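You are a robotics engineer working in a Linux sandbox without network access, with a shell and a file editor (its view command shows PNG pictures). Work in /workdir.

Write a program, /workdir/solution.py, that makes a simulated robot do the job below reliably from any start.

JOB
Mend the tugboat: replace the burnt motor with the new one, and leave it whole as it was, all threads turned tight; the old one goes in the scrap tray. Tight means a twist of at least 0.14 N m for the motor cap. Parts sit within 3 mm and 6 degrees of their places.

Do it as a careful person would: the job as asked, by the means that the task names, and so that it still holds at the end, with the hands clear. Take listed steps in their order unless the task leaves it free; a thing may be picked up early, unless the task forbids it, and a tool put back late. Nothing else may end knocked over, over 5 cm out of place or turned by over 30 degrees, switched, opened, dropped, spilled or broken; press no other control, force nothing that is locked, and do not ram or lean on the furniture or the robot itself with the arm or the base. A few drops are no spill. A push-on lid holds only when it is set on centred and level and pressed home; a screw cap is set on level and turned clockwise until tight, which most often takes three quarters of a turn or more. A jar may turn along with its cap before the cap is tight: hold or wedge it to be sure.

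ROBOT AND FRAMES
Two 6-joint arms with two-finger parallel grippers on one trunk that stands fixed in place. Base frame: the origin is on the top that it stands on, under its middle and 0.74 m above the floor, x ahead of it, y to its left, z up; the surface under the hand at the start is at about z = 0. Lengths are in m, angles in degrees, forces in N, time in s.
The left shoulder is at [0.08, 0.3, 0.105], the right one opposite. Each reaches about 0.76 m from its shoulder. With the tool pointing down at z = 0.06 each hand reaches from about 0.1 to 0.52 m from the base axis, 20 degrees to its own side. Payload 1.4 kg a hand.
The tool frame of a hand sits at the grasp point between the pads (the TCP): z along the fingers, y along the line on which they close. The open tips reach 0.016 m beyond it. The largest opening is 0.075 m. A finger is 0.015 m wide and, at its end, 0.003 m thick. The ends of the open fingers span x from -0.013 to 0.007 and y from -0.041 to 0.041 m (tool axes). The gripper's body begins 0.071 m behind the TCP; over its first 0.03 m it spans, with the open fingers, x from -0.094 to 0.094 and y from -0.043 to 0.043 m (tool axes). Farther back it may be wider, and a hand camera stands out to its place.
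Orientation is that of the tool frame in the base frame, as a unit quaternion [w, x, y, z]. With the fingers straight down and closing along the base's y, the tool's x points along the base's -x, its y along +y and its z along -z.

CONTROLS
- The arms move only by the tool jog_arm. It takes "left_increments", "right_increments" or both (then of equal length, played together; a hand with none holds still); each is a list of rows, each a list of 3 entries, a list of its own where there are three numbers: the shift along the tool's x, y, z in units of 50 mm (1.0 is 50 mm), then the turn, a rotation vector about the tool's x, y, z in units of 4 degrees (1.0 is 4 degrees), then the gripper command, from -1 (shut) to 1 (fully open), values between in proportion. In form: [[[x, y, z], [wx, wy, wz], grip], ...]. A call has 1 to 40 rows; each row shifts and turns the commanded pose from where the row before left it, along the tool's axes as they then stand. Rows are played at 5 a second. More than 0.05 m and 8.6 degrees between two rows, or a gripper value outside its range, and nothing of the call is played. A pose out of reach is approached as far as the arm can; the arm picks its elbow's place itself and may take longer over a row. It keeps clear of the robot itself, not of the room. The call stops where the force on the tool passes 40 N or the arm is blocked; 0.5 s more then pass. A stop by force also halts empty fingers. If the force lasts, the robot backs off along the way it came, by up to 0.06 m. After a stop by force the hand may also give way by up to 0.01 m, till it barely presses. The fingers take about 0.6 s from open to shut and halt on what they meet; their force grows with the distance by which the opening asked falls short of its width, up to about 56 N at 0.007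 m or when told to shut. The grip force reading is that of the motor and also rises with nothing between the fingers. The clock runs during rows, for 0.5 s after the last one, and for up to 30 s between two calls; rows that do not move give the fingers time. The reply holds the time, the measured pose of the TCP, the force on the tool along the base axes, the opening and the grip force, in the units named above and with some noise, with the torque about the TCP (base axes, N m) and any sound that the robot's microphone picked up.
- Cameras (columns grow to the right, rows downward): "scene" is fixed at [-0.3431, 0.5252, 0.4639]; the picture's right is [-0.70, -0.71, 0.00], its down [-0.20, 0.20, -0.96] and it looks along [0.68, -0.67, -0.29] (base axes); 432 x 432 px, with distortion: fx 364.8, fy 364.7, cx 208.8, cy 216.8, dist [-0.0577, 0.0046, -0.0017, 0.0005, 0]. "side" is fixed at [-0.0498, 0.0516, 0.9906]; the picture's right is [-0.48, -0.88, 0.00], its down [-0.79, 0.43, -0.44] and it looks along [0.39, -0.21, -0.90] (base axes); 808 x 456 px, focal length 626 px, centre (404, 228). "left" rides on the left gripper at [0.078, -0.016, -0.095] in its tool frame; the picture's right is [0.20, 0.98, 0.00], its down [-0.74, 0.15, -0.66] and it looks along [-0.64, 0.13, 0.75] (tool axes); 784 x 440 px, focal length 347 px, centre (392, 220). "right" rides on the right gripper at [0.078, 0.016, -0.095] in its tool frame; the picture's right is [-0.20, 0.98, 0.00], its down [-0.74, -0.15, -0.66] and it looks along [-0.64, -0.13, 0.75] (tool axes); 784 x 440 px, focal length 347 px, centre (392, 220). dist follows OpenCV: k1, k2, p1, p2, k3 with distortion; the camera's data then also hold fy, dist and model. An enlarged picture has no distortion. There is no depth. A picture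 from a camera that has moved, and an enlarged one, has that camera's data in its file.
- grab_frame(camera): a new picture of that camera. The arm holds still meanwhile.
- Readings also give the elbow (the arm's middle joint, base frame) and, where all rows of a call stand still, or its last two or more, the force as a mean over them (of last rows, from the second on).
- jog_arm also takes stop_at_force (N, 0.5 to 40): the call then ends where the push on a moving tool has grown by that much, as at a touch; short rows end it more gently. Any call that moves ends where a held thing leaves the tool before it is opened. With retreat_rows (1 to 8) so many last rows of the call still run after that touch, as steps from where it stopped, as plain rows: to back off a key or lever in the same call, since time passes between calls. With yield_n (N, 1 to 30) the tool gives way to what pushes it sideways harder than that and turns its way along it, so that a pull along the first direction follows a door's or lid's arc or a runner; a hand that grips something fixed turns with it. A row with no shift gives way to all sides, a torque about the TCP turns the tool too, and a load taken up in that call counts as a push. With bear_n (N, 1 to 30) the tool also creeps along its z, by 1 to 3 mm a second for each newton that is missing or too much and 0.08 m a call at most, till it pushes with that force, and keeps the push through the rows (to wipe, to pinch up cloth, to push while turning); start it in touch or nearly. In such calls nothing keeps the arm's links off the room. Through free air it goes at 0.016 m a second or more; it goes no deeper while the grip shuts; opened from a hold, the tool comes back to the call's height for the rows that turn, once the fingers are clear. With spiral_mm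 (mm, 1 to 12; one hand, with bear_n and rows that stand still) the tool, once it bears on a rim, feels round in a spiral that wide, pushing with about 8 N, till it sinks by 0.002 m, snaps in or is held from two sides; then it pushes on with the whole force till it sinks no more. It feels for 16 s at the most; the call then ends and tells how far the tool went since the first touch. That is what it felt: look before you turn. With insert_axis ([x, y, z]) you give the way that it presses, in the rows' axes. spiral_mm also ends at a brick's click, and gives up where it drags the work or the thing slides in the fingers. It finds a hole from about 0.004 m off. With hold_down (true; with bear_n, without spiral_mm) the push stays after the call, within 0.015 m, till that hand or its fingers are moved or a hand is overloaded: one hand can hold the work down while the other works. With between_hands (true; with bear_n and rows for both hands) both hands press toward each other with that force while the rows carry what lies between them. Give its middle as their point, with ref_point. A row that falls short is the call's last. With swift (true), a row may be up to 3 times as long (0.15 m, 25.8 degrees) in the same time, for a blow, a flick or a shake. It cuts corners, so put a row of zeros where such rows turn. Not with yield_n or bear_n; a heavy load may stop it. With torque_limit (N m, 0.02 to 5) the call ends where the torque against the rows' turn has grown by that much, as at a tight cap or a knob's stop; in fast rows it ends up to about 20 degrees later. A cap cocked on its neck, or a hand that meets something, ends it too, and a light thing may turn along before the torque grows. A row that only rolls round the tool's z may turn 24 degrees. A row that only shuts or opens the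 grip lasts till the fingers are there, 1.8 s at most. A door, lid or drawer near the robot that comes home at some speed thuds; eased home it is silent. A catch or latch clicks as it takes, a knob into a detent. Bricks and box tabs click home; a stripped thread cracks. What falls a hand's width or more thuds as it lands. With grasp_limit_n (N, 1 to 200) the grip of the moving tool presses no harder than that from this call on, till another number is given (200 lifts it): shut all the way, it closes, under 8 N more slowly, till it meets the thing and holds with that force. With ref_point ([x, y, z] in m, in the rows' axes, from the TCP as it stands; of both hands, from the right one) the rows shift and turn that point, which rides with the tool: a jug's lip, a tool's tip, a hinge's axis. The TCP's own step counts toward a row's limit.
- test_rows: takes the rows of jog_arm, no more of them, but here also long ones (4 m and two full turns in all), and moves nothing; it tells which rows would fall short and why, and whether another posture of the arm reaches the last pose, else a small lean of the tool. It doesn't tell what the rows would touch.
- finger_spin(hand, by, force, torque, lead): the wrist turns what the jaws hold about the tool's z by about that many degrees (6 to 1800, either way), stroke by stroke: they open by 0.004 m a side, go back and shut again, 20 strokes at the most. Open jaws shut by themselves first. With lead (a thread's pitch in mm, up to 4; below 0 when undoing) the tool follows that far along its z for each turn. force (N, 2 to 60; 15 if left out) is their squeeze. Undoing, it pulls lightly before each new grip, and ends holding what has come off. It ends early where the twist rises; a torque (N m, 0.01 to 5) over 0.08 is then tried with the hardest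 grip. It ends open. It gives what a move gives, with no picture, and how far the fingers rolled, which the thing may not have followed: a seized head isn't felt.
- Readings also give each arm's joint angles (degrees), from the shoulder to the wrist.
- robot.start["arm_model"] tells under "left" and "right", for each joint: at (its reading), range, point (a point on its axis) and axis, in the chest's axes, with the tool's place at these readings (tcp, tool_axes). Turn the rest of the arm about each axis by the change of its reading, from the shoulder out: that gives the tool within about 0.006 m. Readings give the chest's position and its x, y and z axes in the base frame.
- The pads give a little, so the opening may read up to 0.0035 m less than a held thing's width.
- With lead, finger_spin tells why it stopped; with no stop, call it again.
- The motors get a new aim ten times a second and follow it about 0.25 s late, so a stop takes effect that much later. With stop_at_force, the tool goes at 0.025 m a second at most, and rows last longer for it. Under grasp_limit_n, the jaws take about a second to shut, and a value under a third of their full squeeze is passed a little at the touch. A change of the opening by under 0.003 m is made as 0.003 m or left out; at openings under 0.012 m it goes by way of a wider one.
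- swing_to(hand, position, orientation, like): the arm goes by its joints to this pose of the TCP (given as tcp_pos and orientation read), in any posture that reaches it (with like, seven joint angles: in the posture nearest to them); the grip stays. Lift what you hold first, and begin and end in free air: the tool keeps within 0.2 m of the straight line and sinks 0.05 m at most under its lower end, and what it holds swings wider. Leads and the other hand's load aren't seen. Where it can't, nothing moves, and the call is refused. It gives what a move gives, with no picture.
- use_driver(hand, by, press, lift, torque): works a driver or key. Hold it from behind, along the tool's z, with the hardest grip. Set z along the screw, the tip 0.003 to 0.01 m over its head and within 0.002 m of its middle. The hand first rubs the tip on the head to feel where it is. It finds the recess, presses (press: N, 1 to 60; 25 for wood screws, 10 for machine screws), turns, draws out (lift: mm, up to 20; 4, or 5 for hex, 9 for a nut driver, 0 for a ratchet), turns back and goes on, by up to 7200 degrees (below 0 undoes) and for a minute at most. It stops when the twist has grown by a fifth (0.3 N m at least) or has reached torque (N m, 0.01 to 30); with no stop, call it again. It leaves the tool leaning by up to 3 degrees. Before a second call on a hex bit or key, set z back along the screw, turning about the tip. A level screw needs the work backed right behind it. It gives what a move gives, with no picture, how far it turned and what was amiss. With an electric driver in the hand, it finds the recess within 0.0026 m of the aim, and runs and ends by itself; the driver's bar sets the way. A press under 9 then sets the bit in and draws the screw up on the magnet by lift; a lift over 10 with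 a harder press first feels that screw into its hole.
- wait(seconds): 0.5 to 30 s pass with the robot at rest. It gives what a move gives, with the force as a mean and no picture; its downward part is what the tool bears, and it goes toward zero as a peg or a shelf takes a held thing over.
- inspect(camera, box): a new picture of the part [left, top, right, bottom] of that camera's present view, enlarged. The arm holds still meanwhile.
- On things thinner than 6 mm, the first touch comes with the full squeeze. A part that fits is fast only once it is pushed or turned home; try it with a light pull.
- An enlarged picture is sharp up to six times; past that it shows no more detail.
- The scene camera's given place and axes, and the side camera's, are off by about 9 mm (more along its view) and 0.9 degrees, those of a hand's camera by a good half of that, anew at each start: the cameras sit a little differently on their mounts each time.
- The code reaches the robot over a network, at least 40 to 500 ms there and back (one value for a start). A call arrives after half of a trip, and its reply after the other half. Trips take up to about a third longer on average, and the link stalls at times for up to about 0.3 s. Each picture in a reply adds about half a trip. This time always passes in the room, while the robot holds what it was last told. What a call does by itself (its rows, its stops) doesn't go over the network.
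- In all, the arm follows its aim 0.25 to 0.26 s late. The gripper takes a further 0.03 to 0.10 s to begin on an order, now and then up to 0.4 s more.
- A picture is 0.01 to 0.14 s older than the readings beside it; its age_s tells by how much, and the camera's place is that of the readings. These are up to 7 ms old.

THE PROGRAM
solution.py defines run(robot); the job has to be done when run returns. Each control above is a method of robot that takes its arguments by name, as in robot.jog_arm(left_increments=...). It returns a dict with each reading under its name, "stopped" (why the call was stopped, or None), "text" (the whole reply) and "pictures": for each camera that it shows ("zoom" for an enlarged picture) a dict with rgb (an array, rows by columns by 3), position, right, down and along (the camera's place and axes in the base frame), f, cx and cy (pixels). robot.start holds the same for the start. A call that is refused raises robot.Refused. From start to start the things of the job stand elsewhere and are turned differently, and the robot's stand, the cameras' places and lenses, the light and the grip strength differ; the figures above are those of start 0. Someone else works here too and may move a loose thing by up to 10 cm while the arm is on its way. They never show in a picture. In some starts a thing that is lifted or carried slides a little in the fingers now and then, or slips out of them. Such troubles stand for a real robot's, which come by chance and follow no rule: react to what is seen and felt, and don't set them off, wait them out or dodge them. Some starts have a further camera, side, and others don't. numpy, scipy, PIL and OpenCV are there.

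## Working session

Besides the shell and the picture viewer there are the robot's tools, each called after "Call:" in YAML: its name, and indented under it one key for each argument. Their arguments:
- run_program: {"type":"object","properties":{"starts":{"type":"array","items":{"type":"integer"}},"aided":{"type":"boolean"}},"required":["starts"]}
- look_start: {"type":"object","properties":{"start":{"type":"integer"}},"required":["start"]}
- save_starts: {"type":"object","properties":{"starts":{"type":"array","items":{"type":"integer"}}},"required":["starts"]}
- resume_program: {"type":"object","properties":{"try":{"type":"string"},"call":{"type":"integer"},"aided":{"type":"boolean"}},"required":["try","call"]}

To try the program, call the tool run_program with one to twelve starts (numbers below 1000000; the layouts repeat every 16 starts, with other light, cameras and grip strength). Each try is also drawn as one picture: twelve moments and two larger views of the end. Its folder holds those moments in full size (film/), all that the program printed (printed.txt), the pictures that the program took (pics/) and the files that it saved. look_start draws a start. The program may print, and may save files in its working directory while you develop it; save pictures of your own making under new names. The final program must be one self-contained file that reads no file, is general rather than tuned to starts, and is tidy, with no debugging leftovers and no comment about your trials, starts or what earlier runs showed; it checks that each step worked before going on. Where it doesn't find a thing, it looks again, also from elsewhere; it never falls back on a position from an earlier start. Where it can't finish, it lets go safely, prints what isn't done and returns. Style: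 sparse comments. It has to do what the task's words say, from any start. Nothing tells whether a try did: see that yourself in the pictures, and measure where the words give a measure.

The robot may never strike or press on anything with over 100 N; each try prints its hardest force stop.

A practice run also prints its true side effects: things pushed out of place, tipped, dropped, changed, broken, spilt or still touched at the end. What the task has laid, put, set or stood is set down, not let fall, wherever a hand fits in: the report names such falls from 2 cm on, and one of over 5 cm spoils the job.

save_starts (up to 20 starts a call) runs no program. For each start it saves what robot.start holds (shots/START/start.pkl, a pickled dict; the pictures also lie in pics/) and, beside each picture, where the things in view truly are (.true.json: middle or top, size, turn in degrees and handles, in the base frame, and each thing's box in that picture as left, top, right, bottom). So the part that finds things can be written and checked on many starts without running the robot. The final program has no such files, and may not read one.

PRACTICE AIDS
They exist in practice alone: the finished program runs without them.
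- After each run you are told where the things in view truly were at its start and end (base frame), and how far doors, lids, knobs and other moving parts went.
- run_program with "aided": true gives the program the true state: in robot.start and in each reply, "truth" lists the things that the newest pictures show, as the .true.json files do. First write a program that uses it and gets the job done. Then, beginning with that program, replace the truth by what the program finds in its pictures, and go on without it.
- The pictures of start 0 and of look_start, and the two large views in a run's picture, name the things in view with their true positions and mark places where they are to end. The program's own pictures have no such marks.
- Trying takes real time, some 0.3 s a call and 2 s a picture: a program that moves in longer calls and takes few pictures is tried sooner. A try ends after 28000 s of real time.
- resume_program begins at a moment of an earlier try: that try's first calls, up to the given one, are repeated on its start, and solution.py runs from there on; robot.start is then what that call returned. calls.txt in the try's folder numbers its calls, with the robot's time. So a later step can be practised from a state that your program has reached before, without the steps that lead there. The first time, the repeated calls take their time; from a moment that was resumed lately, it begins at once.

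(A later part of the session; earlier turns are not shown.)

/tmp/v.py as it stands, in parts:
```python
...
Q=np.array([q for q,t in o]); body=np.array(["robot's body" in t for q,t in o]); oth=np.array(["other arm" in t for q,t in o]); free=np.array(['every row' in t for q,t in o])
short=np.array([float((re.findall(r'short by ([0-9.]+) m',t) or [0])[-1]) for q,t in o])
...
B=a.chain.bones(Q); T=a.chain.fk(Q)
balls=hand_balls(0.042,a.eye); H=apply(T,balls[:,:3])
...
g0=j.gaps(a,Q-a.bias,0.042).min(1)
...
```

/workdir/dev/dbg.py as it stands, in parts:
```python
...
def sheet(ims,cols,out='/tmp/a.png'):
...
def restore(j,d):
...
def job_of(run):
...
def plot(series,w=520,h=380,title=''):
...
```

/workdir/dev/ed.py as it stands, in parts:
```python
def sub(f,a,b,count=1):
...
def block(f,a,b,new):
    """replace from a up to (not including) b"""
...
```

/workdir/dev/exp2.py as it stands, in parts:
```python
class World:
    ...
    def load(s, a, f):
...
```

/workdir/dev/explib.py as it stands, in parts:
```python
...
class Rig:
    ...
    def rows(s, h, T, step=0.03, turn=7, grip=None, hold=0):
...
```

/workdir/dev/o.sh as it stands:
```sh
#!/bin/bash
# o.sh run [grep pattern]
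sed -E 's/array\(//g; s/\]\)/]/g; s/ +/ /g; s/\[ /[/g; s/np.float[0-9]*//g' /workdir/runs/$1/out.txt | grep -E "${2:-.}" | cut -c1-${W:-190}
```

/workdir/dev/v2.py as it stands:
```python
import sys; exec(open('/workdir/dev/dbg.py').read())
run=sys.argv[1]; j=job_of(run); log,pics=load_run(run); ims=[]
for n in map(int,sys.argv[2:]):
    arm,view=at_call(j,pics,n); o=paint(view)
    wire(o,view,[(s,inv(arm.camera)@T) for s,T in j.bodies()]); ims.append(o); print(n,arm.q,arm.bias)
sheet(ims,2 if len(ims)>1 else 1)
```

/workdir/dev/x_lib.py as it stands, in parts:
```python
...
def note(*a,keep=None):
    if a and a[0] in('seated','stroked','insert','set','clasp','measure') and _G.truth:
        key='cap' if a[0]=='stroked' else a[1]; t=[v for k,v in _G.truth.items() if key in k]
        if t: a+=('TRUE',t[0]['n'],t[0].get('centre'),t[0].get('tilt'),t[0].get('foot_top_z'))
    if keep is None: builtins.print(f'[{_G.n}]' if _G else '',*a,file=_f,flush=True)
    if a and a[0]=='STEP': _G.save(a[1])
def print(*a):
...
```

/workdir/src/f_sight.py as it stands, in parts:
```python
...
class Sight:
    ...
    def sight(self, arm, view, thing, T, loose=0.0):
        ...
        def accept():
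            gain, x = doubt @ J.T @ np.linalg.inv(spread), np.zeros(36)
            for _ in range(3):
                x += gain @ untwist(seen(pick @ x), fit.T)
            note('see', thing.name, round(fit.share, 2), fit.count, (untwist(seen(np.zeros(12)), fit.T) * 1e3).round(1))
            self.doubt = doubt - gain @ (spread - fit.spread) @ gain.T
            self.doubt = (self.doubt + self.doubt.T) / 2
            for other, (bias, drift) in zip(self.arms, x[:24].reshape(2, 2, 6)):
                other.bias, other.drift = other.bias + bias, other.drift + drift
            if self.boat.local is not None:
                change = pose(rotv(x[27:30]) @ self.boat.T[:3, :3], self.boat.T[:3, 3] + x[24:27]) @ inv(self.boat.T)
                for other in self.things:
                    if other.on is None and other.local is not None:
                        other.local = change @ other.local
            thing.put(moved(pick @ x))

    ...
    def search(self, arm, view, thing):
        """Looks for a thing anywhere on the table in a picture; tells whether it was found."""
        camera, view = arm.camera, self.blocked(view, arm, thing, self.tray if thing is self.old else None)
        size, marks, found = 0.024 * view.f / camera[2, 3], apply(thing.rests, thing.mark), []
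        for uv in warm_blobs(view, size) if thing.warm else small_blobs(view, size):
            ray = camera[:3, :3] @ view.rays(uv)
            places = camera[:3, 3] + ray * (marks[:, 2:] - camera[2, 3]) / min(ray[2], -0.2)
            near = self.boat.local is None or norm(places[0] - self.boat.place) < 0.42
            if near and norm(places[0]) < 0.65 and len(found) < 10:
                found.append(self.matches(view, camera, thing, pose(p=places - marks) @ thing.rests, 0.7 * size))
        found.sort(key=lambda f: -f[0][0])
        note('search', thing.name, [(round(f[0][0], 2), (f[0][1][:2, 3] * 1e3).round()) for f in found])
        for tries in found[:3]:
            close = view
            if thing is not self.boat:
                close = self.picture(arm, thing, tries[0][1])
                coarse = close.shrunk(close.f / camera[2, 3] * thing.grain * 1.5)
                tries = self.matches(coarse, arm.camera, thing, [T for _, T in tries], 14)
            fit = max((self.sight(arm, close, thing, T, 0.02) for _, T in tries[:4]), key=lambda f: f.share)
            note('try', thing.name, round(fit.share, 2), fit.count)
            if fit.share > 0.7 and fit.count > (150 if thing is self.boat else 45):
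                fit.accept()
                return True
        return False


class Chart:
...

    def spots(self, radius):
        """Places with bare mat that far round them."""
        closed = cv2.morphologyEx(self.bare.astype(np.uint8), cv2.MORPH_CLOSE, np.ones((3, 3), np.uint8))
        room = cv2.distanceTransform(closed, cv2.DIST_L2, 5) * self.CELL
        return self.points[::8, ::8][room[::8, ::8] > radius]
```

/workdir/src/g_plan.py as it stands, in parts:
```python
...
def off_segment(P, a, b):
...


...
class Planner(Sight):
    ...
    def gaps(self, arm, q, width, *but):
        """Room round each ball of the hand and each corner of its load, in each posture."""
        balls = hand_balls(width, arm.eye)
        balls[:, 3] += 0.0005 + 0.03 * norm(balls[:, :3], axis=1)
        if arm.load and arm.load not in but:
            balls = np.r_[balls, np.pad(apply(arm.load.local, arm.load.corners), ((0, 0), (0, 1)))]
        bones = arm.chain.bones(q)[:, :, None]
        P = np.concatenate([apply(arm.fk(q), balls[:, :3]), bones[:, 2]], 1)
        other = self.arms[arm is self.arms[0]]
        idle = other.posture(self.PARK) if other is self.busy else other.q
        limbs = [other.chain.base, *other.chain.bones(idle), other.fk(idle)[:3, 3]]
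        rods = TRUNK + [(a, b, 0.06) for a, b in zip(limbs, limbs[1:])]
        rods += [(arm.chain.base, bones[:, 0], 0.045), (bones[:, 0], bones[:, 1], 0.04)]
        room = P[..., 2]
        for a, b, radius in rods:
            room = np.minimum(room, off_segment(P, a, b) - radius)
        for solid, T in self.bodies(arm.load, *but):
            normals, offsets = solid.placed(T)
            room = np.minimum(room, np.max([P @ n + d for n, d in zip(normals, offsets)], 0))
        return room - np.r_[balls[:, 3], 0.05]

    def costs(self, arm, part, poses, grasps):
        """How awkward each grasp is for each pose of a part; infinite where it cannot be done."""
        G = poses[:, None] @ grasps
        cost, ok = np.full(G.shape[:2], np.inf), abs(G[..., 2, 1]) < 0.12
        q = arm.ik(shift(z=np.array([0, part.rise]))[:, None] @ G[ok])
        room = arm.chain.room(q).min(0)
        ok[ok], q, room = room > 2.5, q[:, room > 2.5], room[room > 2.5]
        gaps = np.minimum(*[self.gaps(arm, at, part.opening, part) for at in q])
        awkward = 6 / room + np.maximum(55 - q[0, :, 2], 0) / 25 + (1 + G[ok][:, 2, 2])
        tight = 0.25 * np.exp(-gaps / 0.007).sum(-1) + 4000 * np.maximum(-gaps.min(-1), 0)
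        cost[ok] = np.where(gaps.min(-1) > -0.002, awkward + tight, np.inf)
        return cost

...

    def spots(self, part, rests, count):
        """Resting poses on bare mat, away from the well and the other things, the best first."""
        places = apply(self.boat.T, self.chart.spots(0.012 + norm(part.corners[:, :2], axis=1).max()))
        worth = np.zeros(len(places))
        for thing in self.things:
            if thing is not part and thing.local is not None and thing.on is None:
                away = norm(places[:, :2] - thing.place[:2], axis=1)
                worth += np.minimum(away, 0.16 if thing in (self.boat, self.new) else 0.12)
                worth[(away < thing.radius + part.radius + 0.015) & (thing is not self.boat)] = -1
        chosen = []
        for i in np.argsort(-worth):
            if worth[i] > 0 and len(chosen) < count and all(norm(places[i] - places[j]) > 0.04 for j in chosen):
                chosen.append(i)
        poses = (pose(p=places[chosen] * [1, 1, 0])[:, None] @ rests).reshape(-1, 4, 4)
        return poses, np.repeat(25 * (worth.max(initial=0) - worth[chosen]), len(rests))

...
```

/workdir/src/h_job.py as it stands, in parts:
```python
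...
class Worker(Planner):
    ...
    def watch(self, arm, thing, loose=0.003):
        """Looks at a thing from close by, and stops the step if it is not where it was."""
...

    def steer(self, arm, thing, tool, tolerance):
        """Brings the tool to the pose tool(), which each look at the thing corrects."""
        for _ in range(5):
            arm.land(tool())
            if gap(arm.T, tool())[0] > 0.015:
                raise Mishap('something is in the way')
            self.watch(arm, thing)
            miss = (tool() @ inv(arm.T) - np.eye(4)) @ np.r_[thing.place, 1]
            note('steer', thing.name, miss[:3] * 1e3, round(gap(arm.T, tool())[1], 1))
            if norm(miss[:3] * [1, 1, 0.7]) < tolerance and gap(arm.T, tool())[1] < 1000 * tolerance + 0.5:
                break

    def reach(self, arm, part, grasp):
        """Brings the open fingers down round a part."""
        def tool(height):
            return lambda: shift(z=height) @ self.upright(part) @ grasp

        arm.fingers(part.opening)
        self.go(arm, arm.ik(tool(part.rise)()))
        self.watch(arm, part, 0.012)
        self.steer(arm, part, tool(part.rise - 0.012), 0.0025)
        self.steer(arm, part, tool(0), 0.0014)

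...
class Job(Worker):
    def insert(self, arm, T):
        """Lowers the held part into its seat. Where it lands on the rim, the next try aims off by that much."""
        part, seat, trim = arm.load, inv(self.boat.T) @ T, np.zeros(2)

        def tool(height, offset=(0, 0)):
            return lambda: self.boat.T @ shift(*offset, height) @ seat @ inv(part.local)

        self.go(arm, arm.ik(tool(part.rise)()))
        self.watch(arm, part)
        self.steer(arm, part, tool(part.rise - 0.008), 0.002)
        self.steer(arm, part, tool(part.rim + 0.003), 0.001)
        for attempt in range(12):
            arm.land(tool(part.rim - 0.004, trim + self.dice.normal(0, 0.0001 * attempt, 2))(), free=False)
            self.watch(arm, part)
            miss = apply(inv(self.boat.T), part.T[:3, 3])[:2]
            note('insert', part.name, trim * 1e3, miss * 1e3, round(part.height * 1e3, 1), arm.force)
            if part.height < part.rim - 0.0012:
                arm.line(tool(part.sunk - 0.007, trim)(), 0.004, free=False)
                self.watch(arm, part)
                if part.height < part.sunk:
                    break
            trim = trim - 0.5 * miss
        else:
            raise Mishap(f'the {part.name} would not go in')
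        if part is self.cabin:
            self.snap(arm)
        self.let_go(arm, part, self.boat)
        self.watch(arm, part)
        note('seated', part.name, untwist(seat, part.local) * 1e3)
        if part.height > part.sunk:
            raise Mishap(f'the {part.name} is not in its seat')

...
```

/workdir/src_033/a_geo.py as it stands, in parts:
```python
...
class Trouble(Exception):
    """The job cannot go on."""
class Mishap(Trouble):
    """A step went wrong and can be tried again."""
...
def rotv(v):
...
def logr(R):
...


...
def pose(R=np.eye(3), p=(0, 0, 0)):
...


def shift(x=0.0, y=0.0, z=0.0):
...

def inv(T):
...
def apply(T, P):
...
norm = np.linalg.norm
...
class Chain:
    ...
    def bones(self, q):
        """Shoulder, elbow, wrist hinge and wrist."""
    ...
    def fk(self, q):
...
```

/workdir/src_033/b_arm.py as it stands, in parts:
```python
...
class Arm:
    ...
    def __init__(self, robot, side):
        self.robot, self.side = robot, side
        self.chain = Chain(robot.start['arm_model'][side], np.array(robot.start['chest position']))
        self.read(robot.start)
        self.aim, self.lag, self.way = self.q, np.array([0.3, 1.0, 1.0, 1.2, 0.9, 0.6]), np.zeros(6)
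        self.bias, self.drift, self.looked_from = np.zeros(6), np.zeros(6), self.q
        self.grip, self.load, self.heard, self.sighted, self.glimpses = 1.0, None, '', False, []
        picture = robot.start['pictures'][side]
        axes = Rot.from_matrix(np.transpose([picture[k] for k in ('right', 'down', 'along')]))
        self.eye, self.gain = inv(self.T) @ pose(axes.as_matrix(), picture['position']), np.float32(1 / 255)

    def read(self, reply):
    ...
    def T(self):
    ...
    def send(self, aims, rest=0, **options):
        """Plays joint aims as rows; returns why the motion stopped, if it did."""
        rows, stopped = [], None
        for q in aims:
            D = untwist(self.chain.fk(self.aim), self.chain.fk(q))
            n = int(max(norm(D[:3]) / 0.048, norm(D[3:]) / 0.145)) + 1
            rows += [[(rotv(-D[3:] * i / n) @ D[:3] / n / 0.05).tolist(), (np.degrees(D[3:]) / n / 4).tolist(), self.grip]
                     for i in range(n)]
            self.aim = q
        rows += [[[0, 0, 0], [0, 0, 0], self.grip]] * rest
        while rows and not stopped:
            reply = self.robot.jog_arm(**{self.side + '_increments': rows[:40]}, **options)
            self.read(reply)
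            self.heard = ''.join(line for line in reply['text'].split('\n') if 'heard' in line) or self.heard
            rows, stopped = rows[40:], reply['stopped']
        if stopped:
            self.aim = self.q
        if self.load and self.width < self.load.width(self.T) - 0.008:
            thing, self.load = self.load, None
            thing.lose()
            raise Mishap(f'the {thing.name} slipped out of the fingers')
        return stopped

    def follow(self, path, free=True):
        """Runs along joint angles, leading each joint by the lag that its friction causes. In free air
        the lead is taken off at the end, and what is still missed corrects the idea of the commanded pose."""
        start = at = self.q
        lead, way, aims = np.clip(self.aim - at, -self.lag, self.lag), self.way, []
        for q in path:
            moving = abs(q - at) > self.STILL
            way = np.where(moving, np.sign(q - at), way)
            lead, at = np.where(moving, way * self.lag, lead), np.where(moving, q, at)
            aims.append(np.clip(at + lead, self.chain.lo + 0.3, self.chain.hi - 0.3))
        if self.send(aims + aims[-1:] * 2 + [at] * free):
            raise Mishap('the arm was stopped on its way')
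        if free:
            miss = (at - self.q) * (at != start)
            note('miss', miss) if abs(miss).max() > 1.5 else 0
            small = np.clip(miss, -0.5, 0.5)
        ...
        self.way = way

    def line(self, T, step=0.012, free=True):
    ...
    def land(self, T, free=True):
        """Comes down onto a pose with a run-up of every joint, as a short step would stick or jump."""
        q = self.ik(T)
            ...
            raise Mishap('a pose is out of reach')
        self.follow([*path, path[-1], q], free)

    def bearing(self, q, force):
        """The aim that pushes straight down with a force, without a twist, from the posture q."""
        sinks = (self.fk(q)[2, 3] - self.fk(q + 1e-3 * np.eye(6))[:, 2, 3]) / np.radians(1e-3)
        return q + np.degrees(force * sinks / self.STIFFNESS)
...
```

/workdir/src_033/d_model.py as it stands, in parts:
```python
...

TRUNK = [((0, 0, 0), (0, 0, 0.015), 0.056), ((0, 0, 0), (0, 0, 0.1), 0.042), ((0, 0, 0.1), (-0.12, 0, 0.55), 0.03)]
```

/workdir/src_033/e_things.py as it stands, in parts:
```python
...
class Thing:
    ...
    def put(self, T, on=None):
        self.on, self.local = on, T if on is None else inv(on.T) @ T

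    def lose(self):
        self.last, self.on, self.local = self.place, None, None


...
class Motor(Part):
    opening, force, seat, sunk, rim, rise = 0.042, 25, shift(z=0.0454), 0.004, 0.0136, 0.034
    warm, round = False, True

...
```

```bash
cd /workdir; cat >> /tmp/v.py <<'E'
E
sed -i '/^r=differential/,/^print(.body g/d' /tmp/v.py; cat >> /tmp/v.py <<'E'
k=g0>0.004
print('hand clear: body',(k&body).sum(),'free',(k&free).sum())
for i in np.nonzero(k&body)[0]: print(Q[i].round(),(B[i,1]*1e3).round(),(B[i,2]*1e3).round(),(B[i,3]*1e3).round(),(T[i,:3,3]*1e3).round(),short[i],round(g0[i]*1e3), 'rows' if 'row 1' in o[i][1] else '')
ims=[]
for X,Y,t in ((Q[:,0],Q[:,1],'swivel/lift'),(B[:,2,0],B[:,2,1],'hinge xy'),(B[:,3,0],B[:,3,1],'wrist xy'),(T[:,0,3],T[:,1,3],'tcp xy')):
    ims.append(plot([(X[free],Y[free]),(X[body],Y[body])],title=t))
sheet(ims,2)
E
python3 /tmp/v.py
```

```text
403 140 919
old body [-31.22 -11.52  -1.34   5.24  22.47  29.18] free [-50.67 -32.63 -22.36 -13.41  -3.74] other [-25.87   5.82  38.58]
hand clear: body 23 free 627
[ 87.  13. 122.  72.  80.  59.] [  64. -220.  362.] [ 75.  -6. 229.] [ 73. -41. 163.] [   3. -132.   35.] 0.009 8 
[90. 33. 92. 39. 54. 99.] [  61. -137.  328.] [ 62.  98. 237.] [ 62. 118. 165.] [-70. 157.  62.] 0.159 28 
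[104.  -5. 129.  64.  56.  39.] [  61. -302.  368.] [  2. -73. 282.] [  4. -83. 209.] [ -95. -162.   93.] 0.074 8 
[ 90.   9. 130.  71. 101.  17.] [  60. -238.  366.] [ 61. -32. 220.] [ 61. -70. 157.] [  81. -190.   35.] 0.032 7 
[ 87.  38.  86.  23. 131. -37.] [  69. -116.  312.] [ 81. 119. 221.] [ 83. 159. 159.] [214. 180.  49.] 0.014 4 
[ 89.  24.  99.  26. 102.  57.] [  61. -172.  346.] [ 63.  66. 264.] [ 64. 105. 201.] [ 64. 174.  43.] 0.051 18 
[104.  44.  69.  64. 116. -83.] [  10. -102.  295.] [-50. 139. 254.] [-51. 143. 181.] [ 56. 173.  50.] 0.078 29 
[ 92.  -0. 126.  78. 101.  96.] [  59. -282.  369.] [ 50. -47. 277.] [ 51. -76. 209.] [  42. -138.   49.] 0.035 20 
[100.  38.  82.  38.  59.  58.] [  27. -120.  313.] [-17. 119. 243.] [-22. 147. 174.] [-142.  151.   51.] 0.006 22 rows
[101.  35.  83.  27.  44. -29.] [  27. -132.  321.] [-20. 108. 258.] [-28. 149. 197.] [-140.  169.   68.] 0.02 22 rows
[ 98.  31.  95.  21.  47. -80.] [  40. -147.  332.] [  9.  86. 239.] [  4. 126. 177.] [-87. 192.  47.] 0.189 16 
[ 88. -15. 134.  67.  85. -69.] [  58. -350.  360.] [  67. -107.  293.] [  66. -115.  219.] [  93. -149.   53.] 0.019 21 
[103.  42.  67.  55.  70.  22.] [  14. -108.  300.] [-44. 137. 275.] [-49. 156. 204.] [-120.  142.   48.] 0.021 22 rows
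[ 77.  12. 122.  82.  80.   2.] [  78. -225.  363.] [127. -13. 236.] [117. -56. 176.] [  56. -178.   71.] 0.022 7 
[ 79.  16. 106.  45.  60. -46.] [  78. -211.  360.] [126.  24. 281.] [129.  41. 209.] [76. 57. 46.] 0.005 13 
[100.  -6. 132.  58.  44. 109.] [  62. -310.  368.] [ 23. -79. 274.] [ 23. -84. 200.] [-124. -100.  113.] 0.042 20 rows
[104.  37.  74.  35.  64. -16.] [  17. -128.  317.] [-44. 115. 286.] [-54. 155. 224.] [-128.  188.   72.] 0.207 23 
[ 91.   6. 124.  75.  99.  47.] [  59. -252.  368.] [ 54. -25. 258.] [ 55. -56. 190.] [  50. -153.   49.] 0.02 16 
[103.  36.  85.  66. 128. -60.] [  22. -130.  319.] [-31. 106. 245.] [-29.  97. 172.] [108.  91.  68.] 0.031 15 
[102.  40.  79.  74.  65.  46.] [  22. -114.  308.] [-27. 124. 243.] [-24. 109. 171.] [-109.   30.   44.] 0.154 5 
[98. 43. 67. 68. 78. 66.] [  32. -102.  299.] [ -4. 146. 273.] [ -5. 149. 199.] [-76. 128.  44.] 0.135 24 
[101.  38.  78.  28.  81.  50.] [  25. -120.  313.] [-21. 122. 259.] [-29. 165. 199.] [-101.  224.   54.] 0.238 16 
[ 98.  47.  65.  71. 105. -93.] [ 32. -87. 284.] [ -1. 160. 247.] [ -1. 156. 173.] [ 84. 161.  24.] 0.112 4 
```

View /tmp/a.png

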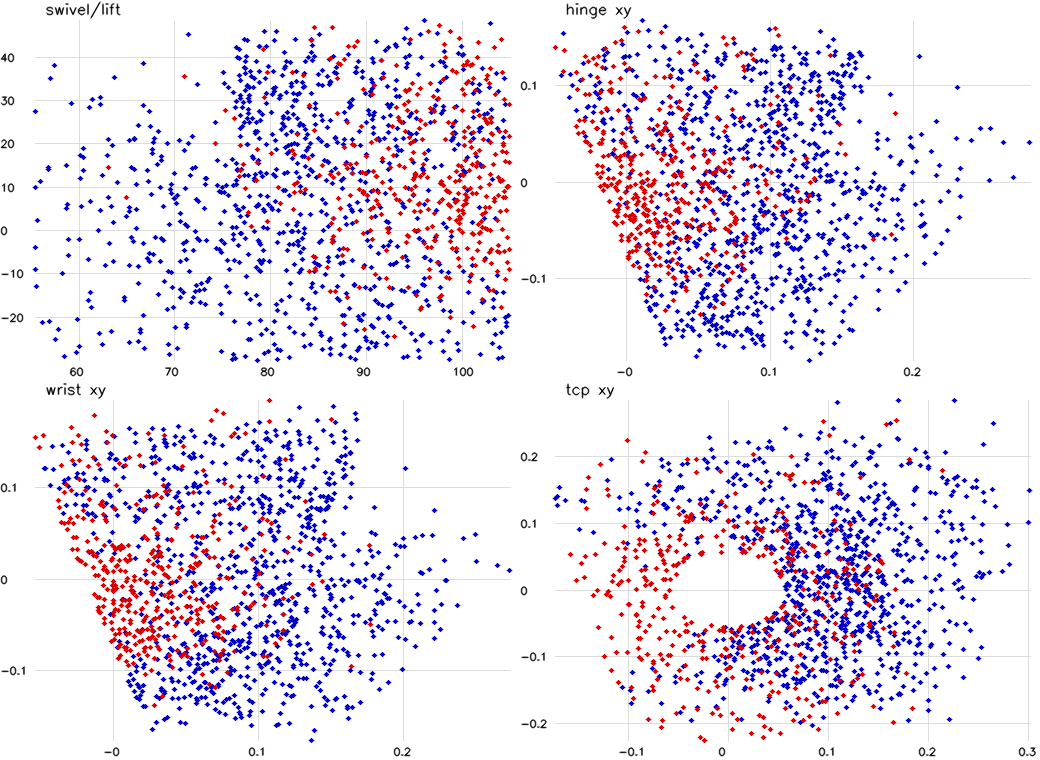

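```bash
cd /workdir; sed -i '/^j.things=/,$d' /tmp/v.py; cat >> /tmp/v.py <<'E'
ok=np.array([('row 1' not in t) for q,t in o])&(body|free)&(short<0.06)
P=np.concatenate([H,B[:,2:4]],1); R=np.r_[balls[:,3],0.04,0.04]
def margins(x):
    r1,r2,z2,r3,z3,bx,r4=x
    d=lambda a,b,r:(off_segment(P,np.array(a,float),np.array(b,float))-R).min(1)-r
    return np.array([d((0,0,0),(0,0,z2),r1),d((0,0,0.1),(-0.12,0,0.55),r2),d((bx,0.3,0),(bx,0.3,z3),r3),d((bx,-0.3,0),(bx,-0.3,z3),r4)])
def loss(x):
    g=margins(x).min(0)[ok]; return np.mean(np.minimum(np.log1p(np.exp(np.where(body[ok],g,-g)/0.003)),3))
r=differential_evolution(loss,[(0.0,0.09),(0.0,0.08),(0.01,0.2),(0.02,0.12),(0.01,0.15),(0.0,0.1),(0.02,0.12)],maxiter=30,popsize=6,seed=0,polish=False)
print(r.x*1e3,r.fun); G=margins(r.x); g=G.min(0)
for k in range(4):
    s=ok&(G.argmin(0)==k); print(k,s.sum(),'body',(s&body).sum(),np.percentile(g[s&body],[50,80,90,100])*1e3 if (s&body).any() else '','free',np.percentile(g[s&free],[0,5,10,20])*1e3 if (s&free).any() else '')
for i in np.nonzero(ok&body&(g>0.006))[0]: print(Q[i].round(),(T[i,:3,3]*1e3).round(),(apply(T[i],a.eye[:3,3])*1e3).round(),short[i],(G[:,i]*1e3).round())
for q in ([89.1,35.2,71.2,53.1,114.5,58.9],[93,38,75.1,50.5,132.2,76.9],[69.6,3.6,118.9,52.6,70.9,100.1]):
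    q=np.array([q]); T1=a.chain.fk(q); P=np.concatenate([apply(T1,balls[:,:3]),a.chain.bones(q)[:,2:4]],1); print(margins(r.x)[:,0]*1e3,T1[0,:3,3],apply(T1[0],a.eye[:3,3]))
E
time python3 /tmp/v.py
```

```text
403 140 919
[ 50.05   7.26  51.52  97.53  13.94  47.86 113.08] 0.21339240034854692
0 393 body 87 [-13.3    4.28   8.91  25.92] free [-12.5    1.3    6.82  17.7 ]
1 490 body 94 [-4.32  8.29 18.67 27.07] free [-7.83  2.06  9.94 20.08]
2 138 body 8 [-0.22 10.68 15.46 17.42] free [-4.89 15.07 22.45 32.57]
3 99 body 12 [ 0.02 20.89 23.38 26.77] free [-11.39   5.65  16.55  27.1 ]
[105.  -9. 121.  59. 121.  29.] [ 66. -65. 100.] [  -6. -155.  146.] 0.01 [ 28.  23. 214.  66.]
[ 96.  -3. 105.  34.  75. -25.] [ -6.  89. 173.] [ 49. -22. 183.] 0.019 [ 75.  13. 146. 179.]
[95. 44. 55. 78. 57. 20.] [-76. 115. 105.] [-53.  43. 205.] 0.018 [ 69.  10.  46. 267.]
[ 87.  13. 122.  72.  80.  59.] [   3. -132.   35.] [ -53. -102.  142.] 0.009 [  9.  46. 232.  33.]
[103.  22.  77.  76.  95. -91.] [ 28.  94. 134.] [102.  88. 235.] 0.05 [ 52.  24. 112. 259.]
[ 98.  11. 122.  82.  69.  22.] [ -31. -180.   80.] [ -39. -176.  205.] 0.009 [ 10.  10. 249.  16.]
[100.  -1. 125.  62. 133.  22.] [126. -92.  80.] [  41. -171.  127.] 0.007 [ 31.  22. 205.  33.]
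[100.   3. 126.  72. 133.  34.] [ 128. -133.   76.] [  30. -192.  124.] 0.013 [ 35.  22. 231.  21.]
[101.  -1. 119.  84. 100. -10.] [  69. -162.  104.] [  58. -205.  221.] 0.006 [ 38.  30. 260.  27.]
[ 92.  -0. 126.  78. 101.  96.] [  42. -138.   49.] [-53. -89. 113.] 0.035 [ 34.  58. 278.  24.]
[ 99. -11. 133.  25. 123. -41.] [130.   1.  98.] [ 129. -114.  147.] 0.016 [ 14.   9. 184. 100.]
[ 91.  20. 127.  67. 120. -78.] [ 178. -125.   22.] [194. -83. 138.] 0.009 [  8.  26. 209.  36.]
[ 86.  -8. 129.  60.  93. 102.] [ 41. -68.  52.] [-34. -31. 144.] 0.042 [  7.   8. 234.  82.]
[104. -10. 130.  63.  84.  70.] [ -41. -134.   58.] [-107. -154.  162.] 0.013 [  8.  34. 250.  53.]
[ 84. -10. 135.  46.  86.  49.] [ 37. -77.  34.] [ -30. -125.  126.] 0.016 [  9.  41. 208.  70.]
[103.  -8. 119.  75.  92. -29.] [  48. -125.  100.] [  83. -185.  204.] 0.005 [ 37.  19. 245.  56.]
[ 92.  17. 123.  75. 121.  44.] [ 114. -158.   35.] [  10. -171.  102.] 0.004 [ 27.  25. 221.  31.]
[103.  32.  81.  69. 112. -34.] [57. 74. 72.] [ 67.   3. 174.] 0.022 [ 12.  24.  69. 206.]
[ 98. -15. 121.  46. 103.  -7.] [ 67. -24. 123.] [  54. -140.  166.] 0.009 [ 22.  14. 227.  79.]
[ 93.   8. 119.  77.  40. -67.] [ -50. -120.   80.] [  67. -150.  110.] 0.052 [ 20.  21. 244.  43.]
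[103.   0. 130.  78.  61.  58.] [ -80. -195.   91.] [-106. -168.  210.] 0.016 [ 37.  27. 292.  35.]
[ 93.  38.  72.  52.  92. -26.] [ 61. 170.  46.] [ 82.  68. 114.] 0.008 [ 50.  73.  15. 238.]
[ 98.   7. 107.  65. 116.  28.] [ 77. -30.  89.] [  -1. -104.  152.] 0.015 [ 12.   6. 159. 108.]
[100.   4. 117.  84. 135.  29.] [ 134. -127.  123.] [  39. -187.  176.] 0.008 [ 51.  18. 238.  64.]
[104.  11.  80.  59.  68. -16.] [-85.  75. 196.] [-18. -24. 231.] 0.056 [114.   6. 192. 213.]
[100.   5. 127.  80.  43. -31.] [ -66. -196.   95.] [  28. -220.  173.] 0.014 [ 38.  19. 277.  41.]
[ 88. -15. 134.  67.  85. -69.] [  93. -149.   53.] [ 167. -184.  146.] 0.019 [ 33.  60. 276.  21.]
[ 97. -11. 103.  64.  96. -14.] [ 55. -23. 179.] [  62. -135.  233.] 0.004 [ 65.  14. 247. 136.]
[87. 38. 72. 54. 98. 21.] [ 90. 162.  42.] [ 30.  75. 108.] 0.029 [ 21.  40.  17. 243.]
[102.   1. 120.  70. 115.  71.] [ 48. -91.  61.] [ -61. -116.  116.] 0.011 [ 14.  17. 217.  76.]
[ 99.  -3. 131.  52. 139.  67.] [124. -68.  51.] [   4. -103.   56.] 0.006 [ 17.  30. 221.  70.]
[ 90.   9.  89.  54.  40. -81.] [-37. 106. 199.] [ 84.  78. 190.] 0.019 [109.  13. 163. 280.]
[ 86.   2. 124.  74.  50.  70.] [ -66. -104.  116.] [-64. -73. 236.] 0.004 [  6.  32. 248.  71.]
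[101.  -6. 129.  63.  50.  61.] [-110. -138.  112.] [-106. -150.  235.] 0.055 [ 26.  35. 260.  87.]
[104.   2. 111.  82.  89. -23.] [  33. -124.  105.] [  62. -169.  218.] 0.01 [ 22.   8. 232.  62.]
[ 79.  16. 106.  45.  60. -46.] [76. 57. 46.] [145. -36.  91.] 0.005 [ 18.  58. 100. 150.]
[104.  -5. 113.  83.  80.  34.] [ -32. -148.  126.] [ -62. -192.  238.] 0.006 [ 54.  20. 269.  63.]
[ 91.   6. 124.  75.  99.  47.] [  50. -153.   49.] [ -32. -158.  142.] 0.02 [ 34.  44. 239.  13.]
[103.  36.  85.  66. 128. -60.] [108.  91.  68.] [105.  51. 186.] 0.031 [ 16.  48.  53. 241.]
[ 98.   7. 130.  71.  50. -19.] [ -53. -186.   65.] [  21. -216.  161.] 0.01 [ 12.  23. 264.  27.]
[ 78.   4. 110.  81.  44.  35.] [-30. -69. 166.] [  -7. -100.  285.] 0.012 [ 53.  20. 211. 143.]
[ 90. -23. 123.  59.  46. -78.] [-23. -60. 149.] [ 95. -97. 155.] 0.021 [ 46.  22. 265. 116.]
[ 88.  -4. 117.  24.  53. -59.] [  5.  95. 149.] [107.  24. 141.] 0.025 [ 57.  11. 125. 211.]
[ 98. -11. 129.  44. 111.  25.] [ 67. -47.  64.] [   1. -141.  112.] 0.012 [  7.  19. 192.  53.]
[ 84.28 107.25  12.97 321.08] [0.1  0.19 0.08] [-0.01  0.14  0.12]
[ 95.39 106.43   8.83 318.36] [0.11 0.19 0.05] [-0.01  0.18  0.07]
[  4.    53.02 165.21 138.96] [0.08 0.02 0.07] [0.05 0.05 0.19]
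real	0m40.600s
user	0m33.002s
sys	0m7.749s
```

```bash
cd /workdir; cat > dev/v3.py <<'E'
import sys; exec(open('/workdir/dev/dbg.py').read())
ims=[]
for run in sys.argv[1:]:
    j=job_of(run); fs=sorted(glob.glob(f'/workdir/runs/{run}/state*.pkl'),key=lambda f:int(f.split('state')[-1][:-4])); restore(j,pickle.load(open(fs[1],'rb')))
    c=j.chart; o=np.zeros(c.x.shape+(3,),'uint8'); o[c.seen]=(120,120,120); o[c.bare]=(60,110,200)
    for p in c.spots(0.058): o[int((p[1]+0.2)/0.002),int((p[0]+0.3)/0.002)]=(255,255,0)
    ims.append(o[::-1])
sheet(ims,4)
E
python3 dev/v3.py 034_start{48,49,52,53,56,58,61} 033_start35;  W=150 dev/o.sh 034_start58 | awk -F'[][]' '$2<=31' | cut -c1-150 | grep -v '^.[0-9]*. see'
```

```text
[0] STEP find the boat, the tray and the new motor
[0] real 0 cpu 1
[8] eye right 0.82 165 [3.33 -2.35 -1.61 2.02 1.18 2.84]
[8] search boat [(0.28, [347., 47.]), (0.05, [436., -24.]), (0.04, [280., -135.])]
[8] try boat 0.96 320
[8] search tray [(0.32, [278., -146.])]
[9] try tray 0.89 221
[9] search new motor [(0.2, [71., 203.]), (0.2, [9., 51.]), (0.19, [213., 154.]), (0.19, [432., -77.]), (0.18, [-57., 38.]), (0.17, [310., -200.]), (0
[10] try new motor 0.41 44
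[11] try new motor 0.32 66
[12] try new motor 0.71 30
[15] eye left 0.79 158 [-3.01 -1.68 -0.21 0.68 1.09 -0.39]
[15] search new motor [(0.2, [-71., 15.]), (0.19, [88., -195.]), (0.18, [5., -58.]), (0.17, [50., -194.]), (0.17, [-38., -66.]), (0.16, [-41., -2.]), 
[16] try new motor 0.19 37
[17] try new motor 0.28 31
[18] try new motor 0.24 49
[18] look [0.23 0.04 -0. ] left 0.15 [-32. -21. 113. 71. 119. -113.]
[20] search new motor [(0.22, [431., 90.]), (0.18, [417., -17.]), (0.17, [-68., 26.]), (0.16, [217., 214.]), (0.15, [218., 171.]), (0.15, [-38., 20.])
[21] try new motor 0.28 17
[22] try new motor 0.52 34
[23] try new motor 0.27 68
[23] look [0.3 -0.14 -0. ] left 0.18 [-30. -2. 75. 80. 130. -92.]
[25] search new motor [(0.23, [352., 172.]), (0.21, [47., -205.]), (0.2, [81., -202.]), (0.16, [44., 240.]), (0.15, [47., 194.]), (0.15, [81., 203.]),
[26] try new motor 0.41 18
[27] try new motor 0.33 12
[28] try new motor 0.28 34
[28] look [0.3 0.22 0. ] left 0.16 [11. -6. 98. 85. 111. -73.]
[30] search new motor [(0.26, [355., 171.]), (0.25, [354., 170.]), (0.23, [274., 432.]), (0.21, [355., 400.]), (0.18, [401., 443.]), (0.18, [159., 327
[31] try new motor 0.75 191
[31] clutter [[[-196.0, -140.0], [-126.0, -140.0], [-126.0, -102.0], [-196.0, -102.0]]]
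[31] leaflet [0. 87.] [-0.4 0.13]
[31] STEP take the cabin off
[31] real 72 cpu 21
[31] choose cabin left 0 0 0.8 0.6 72
```

View /tmp/a.png

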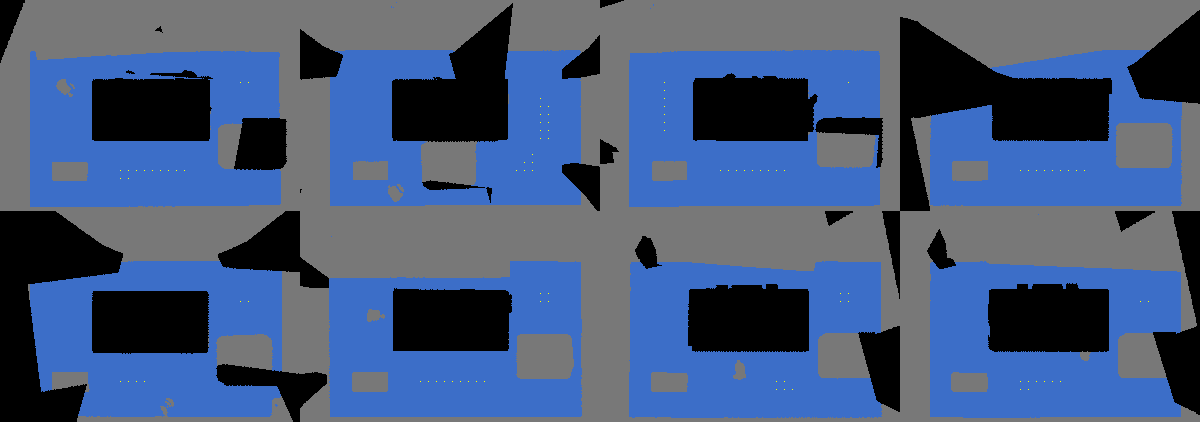

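```bash
cd /workdir; cat > /tmp/e.py <<'E'
exec(open('/workdir/dev/ed.py').read())
# orthonormal poses
sub('e_things.py',"""        self.on, self.local = on, T if on is None else inv(on.T) @ T
""","""        T = T if on is None else inv(on.T) @ T
        self.on, self.local = on, pose(rotv(logr(T[:3, :3])), T[:3, 3])
""")
sub('f_sight.py',"""                change = pose(rotv(x[27:30]) @ self.boat.T[:3, :3], self.boat.T[:3, 3] + x[24:27]) @ inv(self.boat.T)
""","""                change = pose(rotv(x[27:30]), self.boat.T[:3, 3] + x[24:27]) @ pose(p=-self.boat.T[:3, 3])
""")
sub('e_things.py',"0.042, 25, shift(z=0.0454)","0.042, 40, shift(z=0.0454)")
# the robot's own guard
sub('d_model.py',"""((0, 0, 0.1), (-0.12, 0, 0.55), 0.03)]
""","""((0, 0, 0.1), (-0.12, 0, 0.55), 0.03)]
GUARDED = [((0, 0, 0), (0, 0, 0.05), 0.068)] + [((0.05, y, 0), (0.05, y, 0.014), 0.125) for y in (-0.3, 0.3)]
""")
sub('g_plan.py',"""        return room - np.r_[balls[:, 3], 0.05]
""","""        radii = np.r_[balls[:, 3], 0.05]
        guard = np.min([off_segment(P, a, b) - radius for a, b, radius in GUARDED], 0) - radii
        return np.minimum(room - radii, np.maximum(guard, 0.1 * guard))
""")
sub('g_plan.py',"""        tight = 0.25""","""        awkward += sum(10 * np.exp(-(norm(q[0] - at, axis=-1) / 25) ** 2) for at in arm.barred)
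        tight = 0.25""")
sub('b_arm.py',"""1.0, None, '', False, []
""","""1.0, None, '', False, []
        self.guarded, self.barred = False, []
""")
sub('b_arm.py',"""            rows, stopped = rows[40:], reply['stopped']
""","""            rows, stopped, self.guarded = rows[40:], reply['stopped'], 'would meet' in reply['text']
""")
sub('b_arm.py',"""        if free:
            miss""","""        if free and not self.guarded:
            miss""")
sub('b_arm.py',"""        self.follow([*path, path[-1], q], free)
""","""        self.follow([*path, path[-1], q], free)
        if self.guarded:
            self.barred.append(q)
            raise Mishap('the hand would meet the robot')
""")
# spots
block('g_plan.py',"    def spots(self, part, rests, count):","        chosen = []",'''    def spots(self, part, rests, count):
        """Resting poses on bare mat, away from the well and the other things, the best first."""
        places, room = self.chart.spots()
        places = apply(self.boat.T, places) * [1, 1, 0]
        others = [t for t in self.things if t is not part and t.local is not None and t.on is None]
        worth = sum(np.minimum(norm(places - t.place * [1, 1, 0], axis=1), 0.16 if t in (self.boat, self.new) else 0.12)
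                    for t in others)
        for thing in others:
            room = np.minimum(room, thing.clearance(places))
        room = room - norm(part.corners[:, :2], axis=1).max()
        worth = (worth + 4 * np.minimum(room, 0.02)) * (room > 0.003)
''')
sub('g_plan.py',"poses = (pose(p=places[chosen] * [1, 1, 0])[:, None] @ rests).reshape(-1, 4, 4)","""if not chosen:
            raise Trouble(f'there is no room for the {part.name}')
        poses = (pose(p=places[chosen])[:, None] @ rests).reshape(-1, 4, 4)""")
sub('g_plan.py',"worth.max(initial=0)","worth.max()")
block('f_sight.py',"    def spots(self, radius):",None,'''    def spots(self):
        """Places on the mat, and how far it is bare round each."""
        closed = cv2.morphologyEx(self.bare.astype(np.uint8), cv2.MORPH_CLOSE, np.ones((3, 3), np.uint8))
        room = cv2.distanceTransform(closed, cv2.DIST_L2, 5) * self.CELL
        return self.points[::5, ::5].reshape(-1, 3), room[::5, ::5].ravel()
''')
sub('e_things.py',"""    def lose(self):""",'''    def clearance(self, places):
        """How far places on the table are from its footprint."""
        hull = ConvexHull(apply(self.T, self.corners)[:, :2]).equations
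        return (places[:, :2] @ hull[:, :2].T + hull[:, 2]).max(1)

    def lose(self):''')
# search
sub('f_sight.py',"""            if near and norm(places[0]) < 0.65 and len(found) < 10:""","""            free = all(norm(places[0] - np.array(a)) > 0.75 * radius for a, _, radius in GUARDED)
            if near and free and norm(places[0]) < 0.65 and len(found) < 10:""")
sub('f_sight.py',"(150 if thing is self.boat else 45)","(150 if thing is self.boat else 60)")
# insertion
sub('h_job.py',"""    def steer(self, arm, thing, tool, tolerance):
        \"\"\"Brings the tool to the pose tool(), which each look at the thing corrects.\"\"\"
        for _ in range(5):""","""    def steer(self, arm, thing, tool, tolerance, tries=5):
        \"\"\"Brings the tool to the pose tool(), which each look at the thing corrects.\"\"\"
        for _ in range(tries):""")
block('h_job.py',"        self.steer(arm, part, tool(part.rise - 0.008), 0.002)","        if part is self.cabin:",'''        self.steer(arm, part, tool(part.rise - 0.008), 0.003, 3)
        self.steer(arm, part, tool(part.rim + 0.004), 0.002, 2)
        for attempt in range(12):
            if part.height > part.rim - 0.0012 or attempt:
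                arm.land(tool(part.rim - 0.004, trim + self.dice.normal(0, 0.0001 * attempt, 2))(), free=False)
                self.watch(arm, part)
            miss = apply(inv(self.boat.T), part.T[:3, 3])[:2]
            note('insert', part.name, trim * 1e3, miss * 1e3, round(part.height * 1e3, 1), arm.force)
            if part.height < part.rim - 0.0012:
                arm.line(shift(z=min(part.sunk - 0.006 - part.height, -0.002)) @ arm.T, 0.004, free=False)
                self.watch(arm, part)
                note('insert', part.name, 'lowered', round(part.height * 1e3, 1), arm.force)
                if part.height < max(part.sunk, part.rim - 0.004):
                    break
            trim = trim - np.clip(miss, -0.003, 0.003) * max(0.3, 0.7 / (attempt + 1))
        else:
            raise Mishap(f'the {part.name} would not go in')
''')
sub('h_job.py',"self.steer(arm, part, tool(part.rise - 0.012), 0.0025)","self.steer(arm, part, tool(part.rise - 0.012), 0.003, 3)")
E
python3 /tmp/e.py && dev/mk.sh; sed -i "s/a\[0\] in('seated'/isinstance(a[0],str) and a[0] in('seated'/" dev/x_lib.py;  W=170 dev/o.sh 034_start58 | awk -F'[][]' '$2>=265 && $2<=293' | sed 's/TRUE [0-9]* //' | cut -c1-150 | grep -v '^.[0-9]*. see'; W=170 dev/o.sh 034_start58 'set cap|clasp cap' | sed -n '7,9p'
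```

```text
[265] measure new motor 0.85 117 [-0.3 0.6 -0.1 12.7 -11. -0. ] [0.347, 0.04, 0.063] 0 [0.046, 0.081]
[265] seated new motor [0.47 -0.1 0.12 0.46 0.42 0.4 ] [0.347, 0.04, 0.063] 0 [0.046, 0.081]
[265] STEP set the cap on
[265] real 517 cpu 48
[265] choose cap left 16 0 1.3 0.8 1
[268] unseen cap 0.01 2
[268] PRINT Trying again: the cap is not where it was.
[269] look [0.19 0.13 0. ] left 0.24 [-21. -37. 113. 85. 109. -109.]
[271] miss [-0.9 0.33 -0.47 -0.09 -0.46 -1.54]
[272] search cap [(0.28, [214., 368.]), (0.28, [227., 386.]), (0.21, [224., 224.]), (0.21, [225., 190.]), (0.17, [177., 328.]), (0.17, [39., 216.]), (
[273] try cap 0.52 66
[274] try cap 0.53 67
[275] try cap 0.38 76
[275] look [0.23 0.04 -0. ] left 0.12 [-32. 0. 93. 80. 114. -80.]
[277] search cap [(0.15, [77., 336.]), (0.14, [68., 210.]), (0.14, [193., 320.]), (0.14, [191., 251.]), (0.14, [58., 221.]), (0.12, [452., -51.]), (0.
[278] try cap 0.27 67
[279] try cap 0.28 66
[280] try cap 0.45 38
[280] look [0.3 -0.14 0. ] left 0.25 [-25. 7. 85. 74. 134. -89.]
[282] search cap [(0.17, [59., 223.]), (0.15, [-11., -39.]), (0.14, [-9., 30.]), (0.13, [-61., -41.]), (0.13, [-37., 29.]), (0.13, [11., 259.]), (0.12
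[283] try cap 0.26 66
[284] try cap 0.26 66
[285] try cap 0.37 88
[285] look [0.3 0.22 -0. ] left 0.15 [3. -31. 112. 81. 104. -107.]
[287] unseen boat 1.0 33
[287] search cap [(0.28, [217., 398.]), (0.28, [217., 372.]), (0.28, [203., 385.]), (0.18, [404., 444.]), (0.16, [68., 218.]), (0.14, [455., 325.]), (
[288] try cap 0.44 85
[289] try cap 0.41 80
[290] try cap 0.4 78
[290] look [0.42 0.04 -0. ] left 0.15 [-4. -6. 100. 65. 129. -102.]
[292] search cap [(0.25, [259., 60.]), (0.17, [463., 80.]), (0.17, [83., 197.]), (0.16, [463., 218.]), (0.14, [434., -57.]), (0.14, [414., 239.]), (0.
[293] try cap 0.7 147
[293] choose cap left 3 0 2.1 1.5 1
[140] set cap [-0.51 1.89 0.6 13.1 5.11 -1.99] [-2.3 0.1 10.9] TRUE 140 [0.196, 0.133, 0.015] 1 [0.0, 0.03]
[303] clasp cap 0.0384 0.0392 TRUE 303 [0.258, 0.061, 0.015] 0 [0.0, 0.029]
[341] clasp cap 0.0384 0.0393 TRUE 341 [0.347, 0.04, 0.077] 0 [0.062, 0.091]
```

```bash
cd /workdir; python3 dev/v2.py 034_start58 272 277 282 292 >/dev/null
```

```text
(no output)
```

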